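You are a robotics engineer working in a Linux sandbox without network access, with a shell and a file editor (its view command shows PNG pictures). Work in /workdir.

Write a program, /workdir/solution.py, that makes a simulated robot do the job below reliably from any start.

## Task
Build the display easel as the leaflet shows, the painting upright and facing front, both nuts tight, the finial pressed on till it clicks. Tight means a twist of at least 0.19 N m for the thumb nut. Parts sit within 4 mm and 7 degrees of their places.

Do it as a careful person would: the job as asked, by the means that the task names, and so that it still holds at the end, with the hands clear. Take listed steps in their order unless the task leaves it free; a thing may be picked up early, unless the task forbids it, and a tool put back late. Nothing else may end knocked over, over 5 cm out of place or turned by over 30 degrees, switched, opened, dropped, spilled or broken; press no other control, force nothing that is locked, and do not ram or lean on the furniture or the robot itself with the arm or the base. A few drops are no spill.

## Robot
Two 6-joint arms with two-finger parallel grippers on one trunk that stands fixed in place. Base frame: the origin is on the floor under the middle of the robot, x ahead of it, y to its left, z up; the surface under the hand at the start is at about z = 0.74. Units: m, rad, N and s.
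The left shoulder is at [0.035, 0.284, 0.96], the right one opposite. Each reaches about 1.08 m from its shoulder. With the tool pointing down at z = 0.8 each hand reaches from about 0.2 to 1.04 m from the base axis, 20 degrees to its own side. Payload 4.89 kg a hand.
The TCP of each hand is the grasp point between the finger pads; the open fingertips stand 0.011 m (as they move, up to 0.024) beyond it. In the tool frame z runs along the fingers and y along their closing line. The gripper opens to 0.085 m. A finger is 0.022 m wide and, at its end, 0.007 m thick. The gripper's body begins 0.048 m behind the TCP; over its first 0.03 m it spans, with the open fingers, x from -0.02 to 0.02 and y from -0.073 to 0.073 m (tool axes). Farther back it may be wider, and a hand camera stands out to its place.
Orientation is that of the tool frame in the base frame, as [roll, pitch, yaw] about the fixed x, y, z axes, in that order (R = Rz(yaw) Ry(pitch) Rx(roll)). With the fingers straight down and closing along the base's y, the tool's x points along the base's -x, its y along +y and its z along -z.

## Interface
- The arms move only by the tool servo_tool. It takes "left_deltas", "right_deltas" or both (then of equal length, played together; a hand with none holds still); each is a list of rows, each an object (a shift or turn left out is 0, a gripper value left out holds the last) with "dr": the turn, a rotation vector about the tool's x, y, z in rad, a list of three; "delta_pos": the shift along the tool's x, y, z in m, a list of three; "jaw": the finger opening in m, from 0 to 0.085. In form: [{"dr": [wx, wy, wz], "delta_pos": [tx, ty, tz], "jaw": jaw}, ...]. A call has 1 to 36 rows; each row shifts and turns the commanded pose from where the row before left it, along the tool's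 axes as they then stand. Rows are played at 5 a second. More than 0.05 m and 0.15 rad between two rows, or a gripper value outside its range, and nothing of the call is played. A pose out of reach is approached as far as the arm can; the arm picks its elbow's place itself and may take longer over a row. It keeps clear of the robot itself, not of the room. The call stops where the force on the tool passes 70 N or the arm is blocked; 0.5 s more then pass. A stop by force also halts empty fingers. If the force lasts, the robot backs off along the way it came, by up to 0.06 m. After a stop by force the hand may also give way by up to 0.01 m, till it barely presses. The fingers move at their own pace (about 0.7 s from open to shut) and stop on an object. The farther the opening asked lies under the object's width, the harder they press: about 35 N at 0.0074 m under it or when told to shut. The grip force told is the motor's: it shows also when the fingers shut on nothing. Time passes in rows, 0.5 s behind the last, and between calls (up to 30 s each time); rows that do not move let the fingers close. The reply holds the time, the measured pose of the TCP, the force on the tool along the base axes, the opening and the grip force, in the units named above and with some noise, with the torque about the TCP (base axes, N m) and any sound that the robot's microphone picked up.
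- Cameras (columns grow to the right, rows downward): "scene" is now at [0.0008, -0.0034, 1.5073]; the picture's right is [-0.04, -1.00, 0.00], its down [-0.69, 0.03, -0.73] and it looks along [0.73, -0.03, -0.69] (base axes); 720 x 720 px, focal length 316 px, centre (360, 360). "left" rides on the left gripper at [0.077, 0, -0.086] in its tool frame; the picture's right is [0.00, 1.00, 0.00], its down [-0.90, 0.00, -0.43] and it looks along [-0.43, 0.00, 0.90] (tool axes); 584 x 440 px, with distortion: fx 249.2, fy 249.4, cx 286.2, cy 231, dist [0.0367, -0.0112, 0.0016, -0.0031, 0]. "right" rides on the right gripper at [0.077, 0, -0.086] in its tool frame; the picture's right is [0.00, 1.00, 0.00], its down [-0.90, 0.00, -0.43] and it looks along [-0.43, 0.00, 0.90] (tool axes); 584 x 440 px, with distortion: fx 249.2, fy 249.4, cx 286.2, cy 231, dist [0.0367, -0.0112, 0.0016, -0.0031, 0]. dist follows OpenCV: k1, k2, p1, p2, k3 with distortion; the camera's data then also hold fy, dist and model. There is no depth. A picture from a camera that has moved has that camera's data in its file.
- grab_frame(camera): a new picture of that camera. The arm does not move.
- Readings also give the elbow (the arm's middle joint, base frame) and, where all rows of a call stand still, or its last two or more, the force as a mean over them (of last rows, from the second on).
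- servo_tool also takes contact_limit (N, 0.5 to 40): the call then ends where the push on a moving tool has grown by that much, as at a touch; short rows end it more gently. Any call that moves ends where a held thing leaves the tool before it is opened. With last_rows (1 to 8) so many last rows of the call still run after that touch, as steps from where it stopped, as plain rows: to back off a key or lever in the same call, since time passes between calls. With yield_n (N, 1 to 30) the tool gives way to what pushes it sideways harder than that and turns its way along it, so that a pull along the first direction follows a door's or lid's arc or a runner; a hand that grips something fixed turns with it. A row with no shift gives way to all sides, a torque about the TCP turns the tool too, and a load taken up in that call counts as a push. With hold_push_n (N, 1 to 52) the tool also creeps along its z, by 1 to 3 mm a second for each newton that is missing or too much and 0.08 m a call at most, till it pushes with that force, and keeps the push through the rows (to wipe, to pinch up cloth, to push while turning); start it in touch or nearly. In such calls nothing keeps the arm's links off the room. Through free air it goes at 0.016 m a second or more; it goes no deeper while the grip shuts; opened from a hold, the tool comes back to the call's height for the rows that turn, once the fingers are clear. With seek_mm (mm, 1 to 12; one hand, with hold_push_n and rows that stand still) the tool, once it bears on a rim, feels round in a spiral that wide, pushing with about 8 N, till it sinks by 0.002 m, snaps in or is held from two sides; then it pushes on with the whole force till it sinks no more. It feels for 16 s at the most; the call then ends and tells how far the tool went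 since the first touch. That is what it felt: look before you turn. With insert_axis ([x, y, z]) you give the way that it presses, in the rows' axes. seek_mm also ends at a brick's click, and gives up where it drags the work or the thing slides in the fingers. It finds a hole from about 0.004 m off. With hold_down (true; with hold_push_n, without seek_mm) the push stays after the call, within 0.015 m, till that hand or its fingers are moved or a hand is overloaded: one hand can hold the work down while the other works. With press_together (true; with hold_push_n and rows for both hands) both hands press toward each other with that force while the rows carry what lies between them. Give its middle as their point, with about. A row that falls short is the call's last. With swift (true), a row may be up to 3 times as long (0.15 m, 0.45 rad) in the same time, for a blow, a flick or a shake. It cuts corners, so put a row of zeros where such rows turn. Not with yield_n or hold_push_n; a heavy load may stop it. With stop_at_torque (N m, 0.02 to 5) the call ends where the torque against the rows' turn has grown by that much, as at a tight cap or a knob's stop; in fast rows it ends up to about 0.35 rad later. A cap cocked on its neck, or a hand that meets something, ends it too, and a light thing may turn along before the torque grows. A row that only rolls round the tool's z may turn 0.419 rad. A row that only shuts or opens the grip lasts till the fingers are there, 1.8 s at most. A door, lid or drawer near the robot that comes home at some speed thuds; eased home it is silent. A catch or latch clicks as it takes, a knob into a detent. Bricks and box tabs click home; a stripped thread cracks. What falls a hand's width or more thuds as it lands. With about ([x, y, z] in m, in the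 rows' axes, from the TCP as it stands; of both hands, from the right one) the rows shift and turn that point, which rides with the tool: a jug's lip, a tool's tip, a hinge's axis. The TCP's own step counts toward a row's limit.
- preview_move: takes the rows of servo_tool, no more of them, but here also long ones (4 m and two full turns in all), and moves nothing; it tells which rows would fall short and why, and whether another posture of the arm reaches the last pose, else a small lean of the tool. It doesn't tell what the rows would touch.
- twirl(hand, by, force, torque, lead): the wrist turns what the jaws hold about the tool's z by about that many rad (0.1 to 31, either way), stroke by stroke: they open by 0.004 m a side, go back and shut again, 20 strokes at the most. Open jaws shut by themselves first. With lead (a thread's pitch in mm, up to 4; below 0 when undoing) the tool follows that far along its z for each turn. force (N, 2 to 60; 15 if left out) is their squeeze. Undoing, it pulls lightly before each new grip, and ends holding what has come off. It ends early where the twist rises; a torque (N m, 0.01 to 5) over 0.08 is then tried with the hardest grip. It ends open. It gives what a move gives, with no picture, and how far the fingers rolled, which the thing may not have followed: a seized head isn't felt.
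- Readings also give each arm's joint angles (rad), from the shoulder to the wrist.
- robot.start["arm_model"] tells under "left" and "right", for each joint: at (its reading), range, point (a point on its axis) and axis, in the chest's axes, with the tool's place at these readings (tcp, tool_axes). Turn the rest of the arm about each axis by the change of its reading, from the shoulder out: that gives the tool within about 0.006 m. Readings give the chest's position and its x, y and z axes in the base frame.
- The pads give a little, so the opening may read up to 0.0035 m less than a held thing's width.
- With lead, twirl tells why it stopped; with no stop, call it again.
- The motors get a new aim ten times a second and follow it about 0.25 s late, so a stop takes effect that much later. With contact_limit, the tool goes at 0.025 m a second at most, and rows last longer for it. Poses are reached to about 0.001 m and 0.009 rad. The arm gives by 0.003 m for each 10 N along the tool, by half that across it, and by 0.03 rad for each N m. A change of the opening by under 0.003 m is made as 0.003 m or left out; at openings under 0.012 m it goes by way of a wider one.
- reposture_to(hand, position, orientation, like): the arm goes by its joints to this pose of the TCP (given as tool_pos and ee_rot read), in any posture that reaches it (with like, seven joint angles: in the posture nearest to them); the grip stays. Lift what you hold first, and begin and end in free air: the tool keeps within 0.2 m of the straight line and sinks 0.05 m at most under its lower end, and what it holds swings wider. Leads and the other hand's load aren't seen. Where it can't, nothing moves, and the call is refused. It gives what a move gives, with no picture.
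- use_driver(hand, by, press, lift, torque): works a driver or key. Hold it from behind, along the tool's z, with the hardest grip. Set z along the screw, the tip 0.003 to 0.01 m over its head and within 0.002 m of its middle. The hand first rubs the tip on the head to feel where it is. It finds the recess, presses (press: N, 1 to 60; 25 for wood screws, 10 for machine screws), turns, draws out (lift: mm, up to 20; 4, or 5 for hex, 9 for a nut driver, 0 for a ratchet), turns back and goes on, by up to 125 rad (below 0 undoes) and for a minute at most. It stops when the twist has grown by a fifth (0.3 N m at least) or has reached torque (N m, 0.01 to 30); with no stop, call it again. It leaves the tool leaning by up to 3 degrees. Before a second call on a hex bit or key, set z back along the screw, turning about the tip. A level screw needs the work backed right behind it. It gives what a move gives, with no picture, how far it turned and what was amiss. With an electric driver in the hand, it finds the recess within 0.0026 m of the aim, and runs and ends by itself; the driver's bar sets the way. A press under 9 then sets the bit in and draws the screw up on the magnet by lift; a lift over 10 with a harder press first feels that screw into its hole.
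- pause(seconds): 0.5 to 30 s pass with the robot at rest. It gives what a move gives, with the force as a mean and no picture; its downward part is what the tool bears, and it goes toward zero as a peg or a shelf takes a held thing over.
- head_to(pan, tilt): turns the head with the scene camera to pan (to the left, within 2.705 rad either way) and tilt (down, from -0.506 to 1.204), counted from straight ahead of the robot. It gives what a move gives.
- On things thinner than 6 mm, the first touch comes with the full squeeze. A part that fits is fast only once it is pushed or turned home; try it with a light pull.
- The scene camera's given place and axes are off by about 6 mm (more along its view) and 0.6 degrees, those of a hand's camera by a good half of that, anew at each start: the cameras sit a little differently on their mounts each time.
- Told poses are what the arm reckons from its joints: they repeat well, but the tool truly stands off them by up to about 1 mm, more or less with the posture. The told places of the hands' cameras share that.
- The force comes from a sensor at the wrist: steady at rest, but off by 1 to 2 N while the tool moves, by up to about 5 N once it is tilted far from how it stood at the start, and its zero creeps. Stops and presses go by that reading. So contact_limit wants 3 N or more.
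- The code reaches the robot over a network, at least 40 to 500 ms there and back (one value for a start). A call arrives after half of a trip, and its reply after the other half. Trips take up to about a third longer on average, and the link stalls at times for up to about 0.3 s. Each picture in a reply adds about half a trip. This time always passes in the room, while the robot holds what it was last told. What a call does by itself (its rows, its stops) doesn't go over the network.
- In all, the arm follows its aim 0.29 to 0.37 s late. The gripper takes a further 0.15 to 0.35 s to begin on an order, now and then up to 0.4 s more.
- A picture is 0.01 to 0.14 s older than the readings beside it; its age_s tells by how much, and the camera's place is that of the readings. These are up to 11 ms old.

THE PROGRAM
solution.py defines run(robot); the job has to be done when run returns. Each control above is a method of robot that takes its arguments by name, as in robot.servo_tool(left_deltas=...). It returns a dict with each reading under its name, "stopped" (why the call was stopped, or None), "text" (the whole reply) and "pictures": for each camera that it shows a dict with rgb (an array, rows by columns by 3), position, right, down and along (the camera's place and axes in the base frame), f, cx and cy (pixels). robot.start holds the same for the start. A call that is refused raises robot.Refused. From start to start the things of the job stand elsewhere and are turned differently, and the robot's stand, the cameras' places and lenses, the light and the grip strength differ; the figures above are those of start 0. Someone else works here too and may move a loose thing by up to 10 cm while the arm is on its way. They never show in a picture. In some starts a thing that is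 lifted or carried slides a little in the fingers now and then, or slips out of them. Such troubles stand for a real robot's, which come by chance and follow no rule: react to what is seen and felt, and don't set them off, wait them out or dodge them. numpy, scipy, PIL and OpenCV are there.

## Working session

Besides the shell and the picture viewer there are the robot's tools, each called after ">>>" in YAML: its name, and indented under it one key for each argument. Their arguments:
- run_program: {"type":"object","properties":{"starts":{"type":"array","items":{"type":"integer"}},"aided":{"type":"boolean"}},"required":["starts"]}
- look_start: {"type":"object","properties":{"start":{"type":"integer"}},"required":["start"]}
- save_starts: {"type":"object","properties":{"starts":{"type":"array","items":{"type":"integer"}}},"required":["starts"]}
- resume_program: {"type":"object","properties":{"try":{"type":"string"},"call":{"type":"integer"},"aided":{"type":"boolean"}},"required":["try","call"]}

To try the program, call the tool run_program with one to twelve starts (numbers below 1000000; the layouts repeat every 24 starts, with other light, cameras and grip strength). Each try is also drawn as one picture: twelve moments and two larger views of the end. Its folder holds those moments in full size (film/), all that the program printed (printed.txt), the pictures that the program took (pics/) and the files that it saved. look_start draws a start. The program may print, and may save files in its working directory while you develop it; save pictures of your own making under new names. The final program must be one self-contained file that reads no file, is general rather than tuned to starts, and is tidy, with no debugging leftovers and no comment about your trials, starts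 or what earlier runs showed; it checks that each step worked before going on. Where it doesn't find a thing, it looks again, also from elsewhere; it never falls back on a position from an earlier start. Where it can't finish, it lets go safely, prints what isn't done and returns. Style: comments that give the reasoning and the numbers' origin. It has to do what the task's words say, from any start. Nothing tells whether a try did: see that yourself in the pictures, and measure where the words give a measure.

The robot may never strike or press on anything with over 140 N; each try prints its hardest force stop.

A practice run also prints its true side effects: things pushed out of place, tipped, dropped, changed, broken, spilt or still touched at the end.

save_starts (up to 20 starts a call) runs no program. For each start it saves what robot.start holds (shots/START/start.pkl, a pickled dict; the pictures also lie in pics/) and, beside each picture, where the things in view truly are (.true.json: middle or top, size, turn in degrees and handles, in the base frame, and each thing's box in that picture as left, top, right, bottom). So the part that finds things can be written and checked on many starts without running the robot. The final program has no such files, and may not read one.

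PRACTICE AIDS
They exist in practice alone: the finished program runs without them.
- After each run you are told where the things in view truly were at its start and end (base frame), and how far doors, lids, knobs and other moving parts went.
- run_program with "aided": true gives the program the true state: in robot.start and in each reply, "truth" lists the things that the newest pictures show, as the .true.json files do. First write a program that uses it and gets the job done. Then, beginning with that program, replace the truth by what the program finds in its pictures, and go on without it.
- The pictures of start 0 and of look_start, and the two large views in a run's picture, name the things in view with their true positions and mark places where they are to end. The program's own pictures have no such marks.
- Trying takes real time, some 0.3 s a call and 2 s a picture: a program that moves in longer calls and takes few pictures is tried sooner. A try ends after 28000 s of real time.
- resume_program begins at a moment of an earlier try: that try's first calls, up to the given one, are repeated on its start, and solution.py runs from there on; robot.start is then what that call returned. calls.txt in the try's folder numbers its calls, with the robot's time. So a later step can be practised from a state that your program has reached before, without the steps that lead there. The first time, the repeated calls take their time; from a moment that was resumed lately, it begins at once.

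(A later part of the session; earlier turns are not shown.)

```bash
cd /workdir; cat src/f_motion.py src/g_grasp.py
```

```text
# ------------------------------------------------------------------------------------------------
# Moving
# ------------------------------------------------------------------------------------------------

TABLE_BOX = Block((560, 1500), 900, (600, TABLE)).box
CAMERA_IN_TOOL = shift(77, 0, -86) @ ry(-25.5) @ rz(90)
ROW_SHIFT, ROW_TURN, ROWS_PER_CALL = 48, 8.3, 36       # just inside servo_tool's limits


class Arm:
    def __init__(self, side):
        self.side, self.sign = side, 1 if side == 'left' else -1
        self.home = shift(560, self.sign * 400, 1020) @ pointing()
        self.pose = self.opening = self.force = self.torque = None
        self.part = self.grasp = None       # what it holds, and how
        self.source = None                  # the pose from which it took that part
        self.in_hand = None                 # that part's pose in the tool's frame

    def at_home(self):
        return norm(difference(self.pose, self.home)) < 20

    def boxes(self):
        joints = solve_joints(self.side, self.pose)
        hand = (finger_boxes(self.opening) + HAND_BODY).moved(self.pose)
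        return hand if joints is None else hand + link_boxes(self.side, joints)

    def clearance(self, pose, opening, obstacles):
        """Room round the arm at a pose. The body and the links are modelled more roughly than the
        fingers, so they are given more."""
        joints = solve_joints(self.side, pose)
        if joint_margin(joints) < 0:
            return -np.inf
        return min(finger_boxes(opening).moved(pose).gap(obstacles), HAND_BODY.moved(pose).gap(obstacles) - 1,
                   link_boxes(self.side, joints).gap(obstacles) - 10)

    def path(self, start, end, straight=False):
        """Rows' poses from one pose to another, along a line or with the joints moving evenly."""
        first, last = solve_joints(self.side, start), solve_joints(self.side, end)
        if np.allclose(start, end):
            return []
        if not straight and (first is None or last is None):
            return None
        pace = 0.75 if self.part else 1     # loads are carried more slowly
        count = 2
        while True:
            poses = [start @ twist(difference(start, end) * f) if straight
                     else arm_frames(self.side, first + (last - first) * f)[-1] for f in eased(count)]
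            steps = np.array([difference(a, b) for a, b in zip([start, *poses], poses)])
            excess = max(norm(steps[:, :3], axis=1).max() / ROW_SHIFT, norm(steps[:, 3:], axis=1).max() / ROW_TURN)
            if excess <= pace:
                return poses
            count = int(count * excess / pace) + 1

    def tool_for(self, pose):
        """Where the TCP has to be for the held part to be at a pose."""
        return pose @ inv(self.in_hand)


def eased(count):
    """Fractions of a move that starts and ends softly."""
    return (1 - np.cos(np.linspace(0, np.pi, count + 1)[1:])) / 2


class Route:
    """Plans a free move of one arm. Each way of doing so gives the rows' poses, or None."""

    CLEARINGS = [(0, 0), (0, 50), (60, 50), (0, 120), (120, 120), (0, 220), (200, 220)]     # back and up

    def __init__(self, arm, goal, opening, obstacles):
        self.arm, self.goal, self.opening, self.obstacles = arm, goal, max(opening, arm.opening), obstacles
        self.ends = [(pose[:3, 3], max(self.room(pose), -20)) for pose in (arm.pose, goal)]

    def room(self, pose):
        arm = self.arm
        load = arm.part.shape.boxes.moved(pose @ arm.in_hand).gap(self.obstacles) if arm.part else np.inf
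        return min(load, arm.clearance(pose, self.opening, self.obstacles))

    def fits(self, poses):
        """The ends may lie close to things; away from them, 15 mm of room are asked for."""
        return poses is not None and all(
            self.room(pose) >= min(15, *(free - 1 + 0.1 * norm(pose[:3, 3] - end) for end, free in self.ends))
            for pose in poses)

    def plain(self):
        """Where the direct way is blocked, the hand first draws clear, comes in last, or goes by its home."""
        arm, goal = self.arm, self.goal

        def clearings(end):
            poses = (shift(-back, 0, up) @ end for back, up in self.CLEARINGS)
            return [pose for pose in poses if self.fits(arm.path(end, pose, straight=True))]

        pairs = sorted(itertools.product(clearings(arm.pose), clearings(goal)),
                       key=lambda pair: norm(pair[0] - arm.pose) + norm(pair[1] - goal))
        for by_home, (first, last) in itertools.product((False, True), pairs):
            legs = [arm.path(*leg) for leg in itertools.pairwise([first, *[arm.home][:by_home], last])]
            if all(map(self.fits, legs)):
                return [*arm.path(arm.pose, first, straight=True), *itertools.chain(*legs),
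                        *arm.path(last, goal, straight=True), goal]
        return None

    def low(self):
        """What slips should not fall far, nor off the table. So a load for the easel's top crosses
        the table low, and rises beside the easel, well back from the table's edge."""
        arm, goal = self.arm, self.goal
        if not arm.part or goal[2, 3] - arm.pose[2, 3] < 200:
            return None
        for back, lift, aside, over in itertools.product((80, 40), (5, 30), (150, 210, 270), (0, 25)):
            start, above = shift(z=lift) @ arm.pose, shift(z=over) @ goal
            high = shift(back, arm.sign * aside) @ above
            foot = shift(z=start[2, 3] - high[2, 3]) @ high
            legs = [arm.path(*leg) for leg in itertools.pairwise([arm.pose, start, foot, high, above, goal])]
            if all(map(self.fits, legs)):
                return [*itertools.chain(*legs), goal]
        return None

    def winding(self):
        """Grows two trees of short random steps, one from each end, until they can be joined."""
        arm, random = self.arm, np.random.default_rng(0)
        trees = [[arm.pose]], [[self.goal]]
        for turn in range(600):
            tree, facing = trees[turn % 2], trees[1 - turn % 2]
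            stops = tree[random.integers(len(tree))]
            swing = twist(np.r_[0, 0, 0, random.normal(0, (8, 8, 20))])
            pose = arm.home if random.random() < 0.15 else shift(*random.normal((-20, 0, 25), 50)) @ stops[-1] @ swing
            if self.fits(arm.path(stops[-1], pose)):
                tree.append([*stops, pose])
                nearest = min(facing, key=lambda others: norm(difference(pose, others[-1])))
                if self.fits(arm.path(pose, nearest[-1])):
                    stops = (tree[-1] + nearest[::-1])[::-1 if turn % 2 else 1]
                    return [*itertools.chain(*(arm.path(*leg) for leg in itertools.pairwise(stops))), self.goal]
        return None


class Rig:
    """The robot, and what is known to stand round it."""

    def __init__(self, robot):
        self.robot = robot
        self.left, self.right = self.arms = Arm('left'), Arm('right')
        self.mounts = {camera: np.eye(4) for camera in ('left', 'right', 'scene')}
        self.things, self.sounds = [], ''
        self.read(robot.start)

    def other(self, arm):
        return self.right if arm is self.left else self.left

    def read(self, reply):
        for arm in self.arms:
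            axes = Rotation.from_euler('xyz', reply[f'{arm.side}_ee_rot']).as_matrix()
            arm.pose = frame(axes, 1000 * np.array(reply[f'{arm.side}_tool_pos']))
            arm.opening = 1000 * reply[f'{arm.side}_grip_width']
            arm.force = np.array(reply[f'{arm.side}_wrist_force'])
            arm.torque = np.array(reply[f'{arm.side}_ft_torque'])
            if arm.part:
                arm.part.pose = arm.pose @ arm.in_hand
        self.sounds += str(reply.get('heard') or '')
        return reply

    def steady_force(self, arm):
        return np.array(self.read(self.robot.pause(seconds=0.6))[f'{arm.side}_mean force'])

    def view(self, camera, picture=None):
        picture = picture or self.robot.grab_frame(camera=camera)['pictures'][camera]
        return View(camera, picture, self.mounts[camera], self.left.boxes() + self.right.boxes())

    def obstacles(self, without=()):
        return TABLE_BOX + boxes_of(thing for thing in self.things if thing not in without)

    def play(self, arm, poses, opening=None, **options):
        """Runs the TCP through some poses, one a row. Tells whether it got through unstopped.

        The rows start from the measured pose, so that each move also makes up for the last one's
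        shortfall."""
        steps = [difference(a, b) for a, b in zip([arm.pose, *poses], poses)]
        rows = [{'delta_pos': (step[:3] / 1000).tolist(), 'dr': np.radians(step[3:]).tolist()} for step in steps]
        if rows and opening is not None:
            rows[0]['jaw'] = float(np.clip(opening, 0, FULL_OPEN)) / 1000
        for first in range(0, len(rows), ROWS_PER_CALL):
            reply = self.read(self.robot.servo_tool(
                **{f'{arm.side}_deltas': rows[first:first + ROWS_PER_CALL]}, **options))
            self.check_hold(arm, reply)
            if reply['stopped']:
                return False
        return True

    def check_hold(self, arm, reply):
        if arm.part and ('left the tool' in (reply['stopped'] or '') or arm.opening < 2):
            part, arm.part = arm.part, None
            raise Astray(part)

    def slide(self, arm, goal, speed=100, **options):
        """Moves in a straight line at about some mm a second."""
        step = difference(arm.pose, goal)
        count = int(max(norm(step[:3]) / (speed / 5), norm(step[3:]) / min(ROW_TURN, speed / 15))) + 1
        return self.play(arm, [arm.pose @ twist(step * (k + 1) / count) for k in range(count)], **options)

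    def settle(self, arm, goal):
        """Comes to a pose closely: the joints' friction leaves up to a millimetre each time."""
        self.slide(arm, goal, speed=50)
        point = apply(arm.in_hand, (0, 0, 0)) if arm.part else np.zeros(3)
        for _ in range(3):
            if norm(apply(arm.pose, point) - apply(goal, point)) < 0.3:
                break
            self.slide(arm, goal, speed=50)

    def set_jaws(self, arm, opening):
        self.read(self.robot.servo_tool(**{f'{arm.side}_deltas': [{'jaw': min(opening, FULL_OPEN) / 1000}]}))

    def route(self, arm, goal, opening=0):
        return Route(arm, goal, opening, self.obstacles([arm.part]) + self.other(arm).boxes())

    def travel(self, arm, goal, opening=None):
        route = self.route(arm, goal, opening or 0)
        poses = route.low() or route.plain()
        if not poses:
            if not self.other(arm).part:
                self.park(self.other(arm))
            route = self.route(arm, goal, opening or 0)
            poses = route.plain() or route.winding()
        if not poses:
            raise Trouble(f'no free way for the {arm.side} arm')
        if not self.play(arm, poses, opening):
            raise Trouble(f'the {arm.side} arm was stopped on its way')

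    def park(self, *arms):
        """Takes some arms home; one that is hemmed in by the other goes second."""
        for plan, arm in itertools.product((Route.plain, Route.plain, Route.winding), arms):
            if not arm.at_home():
                self.play(arm, plan(self.route(arm, arm.home)) or [])

    def aim(self, arm, point, azimuth, elevation, distance=200):
        """Points an empty hand's camera at a point, as nearly as it can from the given direction
        (azimuth 0 looks away from the robot, 90 to its left). Returns the view, or None."""
        others = self.obstacles() + self.other(arm).boxes()
        changes = sorted(itertools.product(range(-40, 41, 10), range(-10, 41, 10), (0, 30, 60, 120)),
                         key=lambda change: abs(change[0]) + abs(change[1]) + change[2] / 3)
        for turn, rise, back in changes:
            # The point is put 5 degrees off the camera's axis, on the side away from the fingers.
            eye = point - (distance + back) * (rz(azimuth + turn) @ ry(elevation + rise))[:3, 0]
            pose = shift(*eye) @ pointing(azimuth + turn, 69.5 - elevation - rise) @ shift(*-CAMERA_IN_TOOL[:3, 3])
            if (joint_margin(solve_joints(arm.side, pose)) > 3 and arm.clearance(pose, FULL_OPEN, others) > 15
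                    and not self.other(arm).boxes().hide(eye, np.array([point]), 5)):
                poses = self.route(arm, pose, FULL_OPEN).plain()
                if poses and self.play(arm, poses, FULL_OPEN):
                    return self.view(arm.side)
        return None


# ------------------------------------------------------------------------------------------------
# Choosing grasps
# ------------------------------------------------------------------------------------------------

@dataclass
class Hold:
    """A place on a part at which the jaws can close."""
    point: tuple                # midway between the pads, in the part's frame
    width: float
    reach: float                # how far the pads' lowest corner goes below the point
    across: float = 90          # direction of closing, as a heading in the part's frame
    tilt: float = 0             # the best tilt of the tool when picking up
    tilts: range = range(-60, 61, 5)
    slack: float = 7            # room on each side when open
    cost: float = 0
    direct: bool = True         # good enough to put the part in with, and not only to move it about

    @property
    def opening(self):
        return self.width + 2 * self.slack


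# The pads stay 1.5 mm above the table. Ledge, painting and rail are held 43 mm from the middle,
# so that the hand passes between the mast and an upright.
POST_HOLDS = [Hold((0, 0, z), 20, 5.5, 0, -12, range(-42, 61, 6), slack, abs(z - 148) / 30 + 7 / slack)
              for z in (148, 170, 120) for slack in (7, 3.5)]
POST_HOLDS += [Hold((0, 0, z), 14, 8.5, 90, -12, range(-42, 61, 6), cost=3) for z in (148, 170)]    # on its edge
POST_HOLDS += [Hold((0, 0, z), width, reach, across, 0, range(-60, 61, 15), 4.5, 4 + abs(z - 100) / 30, False)
               for z in (15, 50, 85, 185) for width, reach, across in ((20, 5.5, 0), (14, 8.5, 90))]
STEEP = [*range(-60, -24, 5), *range(25, 61, 5)]
HOLDS = {
    # One finger's corner dips into a socket, the other finger takes the back face.
    'base': [Hold((x, 53.7, BASE_TOP), 42.7, 9, tilt=35, tilts=(-65, -50, -35, 35, 50, 65), slack=3.4, cost=cost)
             for x, cost in ((0, 0), (-POST_X, 8), (POST_X, 8))],
    'upright': POST_HOLDS,
    'mast': POST_HOLDS,
    # The pads keep 4 mm from the walls of the pegs' rest, which begin right behind the head.
    'peg': [Hold((0, y, 0), 16, 6.4, 0, 30, tilts, slack, 7 / slack) for slack in (7, 3.5)
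            for y, tilts in ((-50, STEEP), (-54, range(-20, 21, 10)))],
    'ledge': [Hold((x, -39.7, 18), 6.5, 5, slack=4) for x in (43, -43)]
             + [Hold((x, -25.2, 10), 35.5, 7, cost=3) for x in (43, -43)]
             + [Hold((0, 6, 10), 42, 7, 0, cost=3, direct=False)],        # by its collar, to turn it over
    'clamp': [Hold((0, -26, 16), 52, 9, 0, tilt=10), Hold((0, -4, 16), 42, 9, 0, tilt=30, cost=1),
              Hold((0, -10, 16), 52, 9, cost=3)],
    'rail': [Hold((x, 0, 6), 30, 4.5) for x in (43, -43)],
    # The wrist can only screw on a nut that it holds along its own axis.
    'nut': [Hold((0, 0, 8.5), 25.5, 6, across, tilts=[0]) for across in range(0, 180, 45)]
           + [Hold((0, 0, 7), 25.5, 5.5, across, tilts=range(-60, 61, 15), cost=1, direct=False)
              for across in (0, 45, 90)],
    'finial': [Hold((0, 0, 18), 25, 8, across, tilts=range(-60, 61, 10)) for across in range(0, 180, 45)],
    'painting': [Hold((x, 0, 91), 16, 10, tilts=range(-20, 21, 10), slack=8) for x in (43, -43)],
}
RETREAT = 40        # how far the hand draws back along its fingers once it has let go
HALF_TURN = [np.eye(4), rz(180)]
ANY_TURN = [rz(angle) for angle in range(0, 180, 30)]
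ALIKE = {'upright': HALF_TURN, 'mast': HALF_TURN, 'rail': HALF_TURN, 'nut': ANY_TURN, 'finial': ANY_TURN}


@dataclass
class Grasp:
    arm: Arm
    hold: Hold
    alike: np.ndarray           # the turn of the part into itself under which the hold is meant
    in_hand: np.ndarray
    lean: float                 # a far painting is tipped toward the robot before the jaws shut
    cost: float

    @property
    def direct(self):
        """A part that lies askew would turn in the closing jaws."""
        return self.hold.direct and abs((self.in_hand @ rz(self.hold.across))[1, 0]) > np.cos(np.radians(3))

    def approach(self, pose):
        """The tool's pose when the fingers first stand round the part."""
        leaning = shift(z=92) @ rx(1.45 * self.lean) @ shift(z=-92)     # about the painting's top
        return pose @ leaning @ self.alike @ inv(self.in_hand)

    def tool(self, pose):
        """The tool's pose when the jaws shut."""
        leaning = shift(y=-10) @ rx(self.lean) @ shift(y=10)            # about its lower edge
        return pose @ leaning @ self.alike @ inv(self.in_hand)

    def picking(self, pose):
        return [standoff(self.approach(pose)), self.approach(pose), self.tool(pose)]


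def tool_on(hold, pose, flip, tilt):
    """The tool's pose for a hold, such that the pads' overlap is centred on the hold's point."""
    closing = (pose @ rz(hold.across))[:3, 0]
    if abs(closing[2]) > 0.25:
        return None
    sine, cosine = abs(np.sin(np.radians(tilt))), np.cos(np.radians(tilt))
    # Level with the point, a line crosses the pad: from its low side to its end or its other side.
    width = min(2 * PAD_HALF, hold.reach / max(sine, 1e-6))
    depth = (hold.reach - width * sine / 2) / cosine
    axes = pointing(heading(closing) - 90 + flip, tilt)
    return shift(*apply(pose, hold.point)) @ axes @ shift(
        -np.sign(tilt) * (PAD_HALF - width / 2), 0, depth - fingertip(hold.width))


def standoff(tool, distance=35):
    """The pose from which a grasp is approached: back along the fingers, and up."""
    return shift(z=0.6 * distance) @ tool @ shift(z=-distance)


def strain(arm, *tools):
    """A cost for poses near the arm's limits or with the wrist wound up; infinite beyond them."""
    cost = 0
    for tool in tools:
        joints = solve_joints(arm.side, tool)
        if joint_margin(joints) < 2:
            return np.inf
        cost += max(0, 15 - joint_margin(joints)) / 10 + (joints[5] / 130) ** 2
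    return cost / len(tools)


def grasps_at(arms, kind, pose):
    """All grasps within reach on a part at a pose, whatever may be in their way."""
    for arm, alike, hold, flip in itertools.product(arms, ALIKE.get(kind, FLAT), HOLDS[kind], (0, 180)):
        for tilt, lean in itertools.product(hold.tilts, (0, 8, 15, 22) if kind == 'painting' else (0,)):
            tool = tool_on(hold, pose @ alike, flip, tilt)
            if tool is not None:
                grasp = Grasp(arm, hold, alike, inv(tool) @ pose @ alike, lean,
                              hold.cost + abs(tilt - hold.tilt) / 12 + lean / 10 + 3 * arms.index(arm))
                grasp.cost += strain(arm, *grasp.picking(pose))
                if np.isfinite(grasp.cost):
                    yield grasp


def has_room(grasp, kind, tools, obstacles):
    """Whether the open hand is clear of some obstacles at some poses, and of the part it takes."""
    if kind != 'base':      # whose grasp reaches into a socket
        hand = finger_boxes(grasp.hold.opening) + HAND_BODY
        if SHAPES[kind].boxes.moved(grasp.in_hand).gap(hand) < 0.5:
            return False
    return all(grasp.arm.clearance(tool, grasp.hold.opening, obstacles) > 1 for tool in tools)


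def best_grasp(grasps, kind, pose, around, goals, around_goals):
    """The cheapest of some grasps that can take a part at a pose and bring it to each of some others."""
    def total(grasp):
        tools = [goal @ inv(grasp.in_hand) for goal in goals]
        tools.append(tools[0] @ shift(z=-RETREAT))
        turn = norm(difference(grasp.tool(pose), tools[0])[3:])
        return grasp.cost + strain(grasp.arm, *tools) + turn / 360, tools

    for (cost, tools), grasp in sorted(((total(grasp), grasp) for grasp in grasps), key=lambda item: item[0][0]):
        if not np.isfinite(cost):
            break
        if has_room(grasp, kind, grasp.picking(pose), around) and has_room(grasp, kind, tools, around_goals):
            return grasp
    return None
```

```bash
cd /workdir; cat src/h_table.py
```

```text
# ------------------------------------------------------------------------------------------------
# Work on the table: finding things, picking them up, and making room
# ------------------------------------------------------------------------------------------------

WOODEN = ['base', 'ledge', 'rail', 'upright', 'upright', 'mast']
SMALL = ['clamp', 'painting', 'peg', 'peg', 'finial', 'nut', 'nut']
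# The agreement is 0.5 to 0.8 for a thing rightly placed, and mostly under 0.35 if not. Shadow can
# halve it, so less is asked of a thing that is expected than of one that is searched for.
SURE, LIKELY, FAINT = 0.42, 0.25, 0.15
# The tool tilts 60 degrees either way, so one grasp rights a thing by this much in the cosine of its
# tilt. That can bring the fingers' corners lower than the thing, which is then let go over a gap.
MOST_GAIN, GAPS = 1.6, (0, 5, 10)
MOUNT_SPREAD = (3, 3, 4.5, 0.3, 0.3, 0.3)       # of a hand camera, a good half of the scene camera's

# Where the hands look at the table from: x, y to the hand's own side, z, yaw toward that side,
# tilt. The first four cover what is in reach, with turns that show how each camera is mounted.
LOOKOUTS = [(800, 360, 1040, 0, -8), (840, 180, 1000, -80, 0), (830, 290, 980, 40, 5),
            (880, 330, 1000, 0, 20), (700, 480, 1000, 60, 0), (680, 200, 1000, -30, -5)]


class Bench:
    """The loose parts on the table."""

    def __init__(self, rig):
        self.rig = rig
        self.loose = []
        self.missing = []               # the kinds that have to be looked for
        self.last_seen = np.zeros(3)    # where the latest of them went astray
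        self.failed = []                # tool poses at which a part could not be taken
        self.first_views = []
        self.free = None                # grid cells on which something may be set down
        self.reserved = Boxes()         # but for the room that the base needs on its way

    def look_round(self, arms, lookouts):
        for arm in arms:
            for x, y, z, yaw, tilt in lookouts:
                for rise in (0, 70):
                    pose = shift(x - rise, arm.sign * (y + rise), z + rise) @ pointing(arm.sign * yaw, tilt)
                    if arm.clearance(pose, FULL_OPEN, self.rig.obstacles()) > 20:
                        self.rig.travel(arm, pose, FULL_OPEN)
                        yield self.rig.view(arm.side)
                        break
            self.rig.park(arm)

    def survey(self):
        rig = self.rig
        self.first_views = [rig.view(camera, picture) for camera, picture in rig.robot.start['pictures'].items()]
        self.first_views += self.look_round(rig.arms, LOOKOUTS[:4])
        self.calibrate(self.first_views)
        table = TableMap(self.first_views)
        for kind in WOODEN + SMALL:
            if kind == SMALL[0]:
                rig.things += filter(None, [table.find_leaflet(rig.things)])    # whose drawings could mislead
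            part = table.find(kind, rig.things)
            if part and table.agreement(part, rig.things) > SURE:
                self.add(part)
            else:
                self.missing.append(kind)

    def calibrate(self, views):
        """The cameras sit some mm off their told places. Seen from several sides, the long wooden
        parts tell by how much. Each view is first free to find the right edges by itself; the
        views of one camera are then made to share one correction."""
        before = {view.camera: (view, view.pose) for view in views}
        mounts = [Freedom([view for view in views if view.camera == camera],
                          np.array(MOUNT_SPREAD) * (2 if camera == 'scene' else 1)) for camera in before]
        for _ in range(3):
            table, parts = TableMap(views), []
            for kind in WOODEN:
                parts += filter(None, [table.find(kind, parts)])
            singles = [Freedom([view], MOUNT_SPREAD) for view in views]
            freedoms = singles + [lying(part) for part in parts] + mounts
            Fit(views, parts, freedoms)
            for _ in range(2):
                for single in singles:
                    single.narrow(6)
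                fit = Fit(views, parts, freedoms, search=False)
            if all(fit.agreement(part) > SURE + 0.1 for part in parts):
                break
        for camera, (view, pose) in before.items():
            self.rig.mounts[camera] = self.rig.mounts[camera] @ inv(pose) @ view.pose

    def map_table(self):
        """Notes where things may be set down, and the stands under the painting and the pegs,
        which have to stay where they are."""
        painting, = self.of_kind('painting')
        if painting.pose[0, 1] < 0:
            painting.pose = painting.pose @ rz(180)
        guesses = {'holder': [painting.pose],
                   'rest': [peg.pose @ shift(x, -22) for peg in self.of_kind('peg') for x in (-24, 24)]}
        for kind, poses in guesses.items():
            stands = [Part(kind, shift(*pose[:2, 3], TABLE) @ rz(heading(pose[:, 0]))) for pose in poses]
            self.rig.things.append(max(stands, key=lambda stand: Fit(
                self.first_views, [stand], [lying(stand, 1)], self.rig.things).agreement(stand)))
        bare = TableMap(self.first_views).bare | covered(self.loose, margin=15)
        self.free = cv2.morphologyEx(bare.astype(np.uint8), cv2.MORPH_CLOSE, np.ones((7, 7), np.uint8)) > 0
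        self.first_views = []

    def of_kind(self, kind):
        return [part for part in self.loose if part.kind == kind]

    def add(self, part):
        self.rig.things.append(part)
        self.loose.append(part)

    def lose(self, part):
        self.rig.things.remove(part)
        self.loose.remove(part)
        self.missing.append(part.kind)
        self.last_seen = part.middle

    def arms_by(self, point):
        """Both arms, the nearer one first."""
        return self.rig.arms if point[1] > 0 else self.rig.arms[::-1]

    def look_closely(self, part):
        """Two near views of a part, from different sides."""
        views = []
        for arm, azimuth in itertools.product(self.arms_by(part.middle), (-45, 45)):
            if len(views) < 2:
                views += filter(None, [self.rig.aim(arm, part.middle, azimuth, 55)])
        self.rig.park(*self.rig.arms)
        return views

    def look_for(self, kind):
        """Looks from more and more places, and closely at what seems to be the part. Returns it,
        with the map that shows it. At last a likely match will do, as grasping it checks it."""
        rig, views, suspects = self.rig, [], []
        tall = [thing for thing in rig.things if thing.middle[2] > TABLE + 40]
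        rounds = itertools.product((LOOKOUTS[:3], LOOKOUTS[3:]), self.arms_by(self.last_seen))
        for (lookouts, arm), enough in zip(rounds, (SURE, SURE, SURE, LIKELY)):
            views += [*self.look_round([arm], lookouts), rig.view('scene')]
            for _ in range(3):
                table = TableMap(views, tall)
                part = table.find(kind, rig.things, fallen=True)
                if not part or any(norm(part.middle - suspect.middle) < 50 for suspect in suspects):
                    if part and table.agreement(part, rig.things) > enough:
                        return part, table
                    break
                suspects.append(part)
                views += self.look_closely(part)
        raise Trouble(f'the {kind} is nowhere to be seen')

    def search(self):
        """Finds the missing parts, and measures afresh the neighbours that they may have struck."""
        while self.missing:
            part, table = self.look_for(self.missing[0])
            self.missing.pop(0)
            neighbours = [other for other in self.loose if other.boxes.gap(part.boxes) < 40]
            self.add(part)
            for other in neighbours:
                if table.agreement(other, self.rig.things, 2) < LIKELY:
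                    self.lose(other)

    def still_there(self, part, view, reach):
        """Measures a part afresh in a close view; it may have moved by about the reach. The hand's
        shadow weakens the edges: weak ones move nothing, and the colour has to bear them out."""
        trial = Part(part.kind, part.pose)
        others = [thing for thing in self.rig.things if thing is not part]
        agreement = Fit([view], [trial], [lying(trial, reach)], others).agreement(trial)
        if agreement < FAINT or norm(trial.middle - part.middle) > 3 * reach:
            return False
        if agreement > LIKELY:
            part.pose = trial.pose
        return part.kind == 'painting' or view.filled(trial) > 0.9

    def right_way_round(self, post, view):
        """Seen from afar, a post looks much alike end for end."""
        others = [thing for thing in self.rig.things if thing is not post]
        trials = [Part(post.kind, post.pose @ shift(*post.shape.middle) @ rx(turn) @ shift(*-post.shape.middle))
                  for turn in (0, 180)]
        as_known, reversed_ = (Fit([view], [trial], [lying(trial, 3)], others).agreement(trial) for trial in trials)
        return as_known > reversed_ - 0.15

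    def grasps(self, arms, kind, pose):
        """The grasps within reach, but for any like one that has failed."""
        return [grasp for grasp in grasps_at(arms, kind, pose)
                if all(norm(difference(grasp.tool(pose), tool)) > 12 for tool in self.failed)]

    def take_hold(self, part, grasp):
        """Closes in on a part by stages, with a look at each: it may be moved at the last moment."""
        rig, arm, hold = self.rig, grasp.arm, grasp.hold
        rig.travel(arm, standoff(grasp.approach(part.pose)), hold.opening + 1.3 * grasp.lean)
        view = rig.view(arm.side)
        seen = self.still_there(part, view, 3) and (part.kind not in POST_KINDS or self.right_way_round(part, view))
        if seen:
            rig.slide(arm, standoff(grasp.approach(part.pose), 14))
            seen = self.still_there(part, rig.view(arm.side), 1.5)
        approach, tool = grasp.picking(part.pose)[1:]
        if seen:
            rig.slide(arm, standoff(approach, 13))
            rig.slide(arm, approach, 20, contact_limit=12)
            seen = norm(difference(arm.pose, approach)[:3]) < 3 and self.still_there(part, rig.view(arm.side), 1.5)
        if seen and grasp.lean:
            rig.set_jaws(arm, hold.opening + 4)
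            rig.slide(arm, tool, 25, contact_limit=10)
        if seen:
            rig.set_jaws(arm, 0)
        if not (seen and -6 < arm.opening - hold.width < 1.5):
            self.failed.append(tool)
            rig.set_jaws(arm, max(hold.opening, arm.opening))
            rig.slide(arm, standoff(approach))
            raise Astray(part)
        arm.part, arm.grasp, arm.in_hand, arm.source = part, grasp, grasp.in_hand, tool @ grasp.in_hand

    def pick(self, part, grasp):
        """A painting that was tipped is drawn out of its holder along its own height."""
        self.take_hold(part, grasp)
        arm = grasp.arm
        self.rig.slide(arm, shift(*25 * arm.source[:3, 2] if grasp.lean else (0, 0, 20)) @ arm.pose, 50)

    def let_go(self, arm):
        arm.part = None
        self.rig.set_jaws(arm, arm.grasp.hold.opening)

    def set_down(self, arm, pose):
        rig, part, tool = self.rig, arm.part, arm.tool_for(pose)
        rig.travel(arm, shift(z=20) @ tool)
        rig.slide(arm, shift(z=-2) @ tool, 15, contact_limit=5)
        self.let_go(arm)
        part.pose = pose
        rig.slide(arm, arm.pose @ shift(z=-RETREAT))

    def has_place(self, part, others, room):
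        return part.boxes.gap(others) > room and self.free[covered([part], margin=12)].all()

    def spots(self, part, rest):
        """Free poses on the table for a part: near at hand and facing the robot first."""
        others = boxes_of(thing for thing in self.rig.things if thing is not part) + self.reserved
        turns = [0] if part.kind in ROUND_KINDS and rest[2, 2] == 1 else range(-180, 180, 30)
        places = itertools.product(range(640, 900, 25), range(-550, 551, 25), turns)
        for x, y, turn in sorted(places, key=lambda place: (abs(place[0] - 720) + abs(place[1] - part.middle[1])) / 2
                                 + abs(place[2])):
            placed = Part(part.kind, resting(part.kind, rest, x, y, turn - 90))
            if self.has_place(placed, others, 28):      # room for a finger
                yield placed.pose

    def clear_grasps(self, part, pose):
        """The grasps that nothing would be in the way of, if the part lay at some pose."""
        around = self.rig.obstacles([part])
        return (grasp for grasp in self.grasps(self.arms_by(part.middle), part.kind, pose)
                if has_room(grasp, part.kind, grasp.picking(pose), around))

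    def can_right(self, part, pose):
        """Whether a hand could turn a part toward the right way up, if it lay at some pose."""
        around, grasps = self.rig.obstacles([part]), list(self.clear_grasps(part, pose))
        rest = next(rest for rest in RESTS[part.kind] if rest[2, 2] - pose[2, 2] < MOST_GAIN)
        x, y, _ = Part(part.kind, pose).middle
        goals = (shift(z=GAPS[-1]) @ resting(part.kind, rest, x, y, yaw) for yaw in range(0, 360, 60))
        return any(best_grasp(grasps, part.kind, pose, around, [goal], around) for goal in goals)

    def shift_to(self, part, poses, wanted, gap=0):
        """Moves a part to the first wanted pose to which a hand can bring it, if there is one. It is
        let go with some gap left under it."""
        around, grasps = self.rig.obstacles([part]), list(self.clear_grasps(part, part.pose))
        for pose in itertools.islice(poses, 300) if grasps else ():
            goals = [shift(z=gap) @ pose, shift(z=40) @ pose]
            grasp = best_grasp(grasps, part.kind, part.pose, around, goals, around)
            if grasp and wanted(pose):
                self.pick(part, grasp)
                self.set_down(grasp.arm, goals[0])
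                part.pose = pose
                return True
        return False

    def slide_base(self, base, way):
        """The base can only be gripped 54 mm off its middle, where its 7 N would twist it out of a
        weak grip. So it stays on the table. A half turn may take more than one grasp."""
        rig = self.rig

        def stretch(grasp):
            around = rig.obstacles([base]) + rig.other(grasp.arm).boxes()
            for count, pose in enumerate(way):
                tools = grasp.tool(pose), grasp.tool(pose) @ shift(z=-RETREAT)
                if not (np.isfinite(strain(grasp.arm, *tools)) and has_room(grasp, 'base', tools, around)):
                    return way[:count]
            return way

        def merit(grasp):
            count = len(stretch(grasp))
            return count > 0, -grasp.hold.cost, count, -grasp.cost

        while way:
            rig.park(*rig.arms)
            grasp = max(self.clear_grasps(base, base.pose), key=merit, default=None)
            poses = grasp and stretch(grasp)
            if not poses:
                self.drag(base)
            arm = grasp.arm
            self.take_hold(base, grasp)
            arrived = rig.play(arm, [arm.tool_for(shift(z=1) @ pose) for pose in poses])
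            self.let_go(arm)
            rig.slide(arm, arm.pose @ shift(z=-RETREAT))
            if not arrived:
                raise Astray(base)
            base.pose, way = poses[-1], way[len(poses):]

    def drag(self, part):
        """Slides a part to where it can be grasped, with the shut fingers pressing on its middle.
        These reach farther than a grasp does, and need no room beside the part."""
        rig = self.rig
        around, others = rig.obstacles([part]), boxes_of(thing for thing in rig.things if thing is not part)
        room = min(part.boxes.gap(others), 5) - 2
        for distance, angle in itertools.product((60, 110, 160), sorted(range(0, 360, 30), key=lambda a: abs(a - 180))):
            moves = [shift(*rz(angle)[:3, 0] * length) for length in np.linspace(0, distance, 9)]
            if not (all(self.has_place(Part(part.kind, move @ part.pose), others, room) for move in moves[1:])
                    and any(self.clear_grasps(part, moves[-1] @ part.pose))):
                continue
            for tilt, yaw, arm in itertools.product((30, 45, 60, 15), (0, -30, 30, -60, 60), self.arms_by(part.middle)):
                tool = shift(*part.middle) @ pointing(yaw, tilt) @ inv(LOWER_EDGE)
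                if all(arm.clearance(shift(z=4) @ move @ tool, 0, around) > 2 for move in moves):
                    rig.travel(arm, shift(z=45) @ tool, 0)
                    rig.slide(arm, tool, 15, contact_limit=8)
                    rig.slide(arm, shift(z=-1) @ moves[-1] @ arm.pose, 40)
                    rig.slide(arm, shift(z=35) @ arm.pose)
                    part.pose = moves[-1] @ part.pose
                    raise Astray(part)      # it may have turned, or stayed behind
        raise Trouble(f'no way to move the {part.kind}')

    def put_away(self, arm):
        """Lays what an arm holds back on the table."""
        part, around = arm.part, self.rig.obstacles([arm.part])
        near = [arm.source] if norm(arm.source[:3, 3] - part.pose[:3, 3]) < 40 else []
        for pose in itertools.chain(near, *(self.spots(part, rest) for rest in RESTS.get(part.kind, FLAT))):
            for alike in ALIKE.get(part.kind, FLAT):
                tools = [arm.tool_for(pose @ alike) @ shift(z=-back) for back in (0, RETREAT)]
                if all(arm.clearance(tool, arm.grasp.hold.opening, around) > 0 for tool in tools):
                    return self.set_down(arm, pose @ alike)
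        raise Trouble(f'no place to put the {part.kind} down')
```

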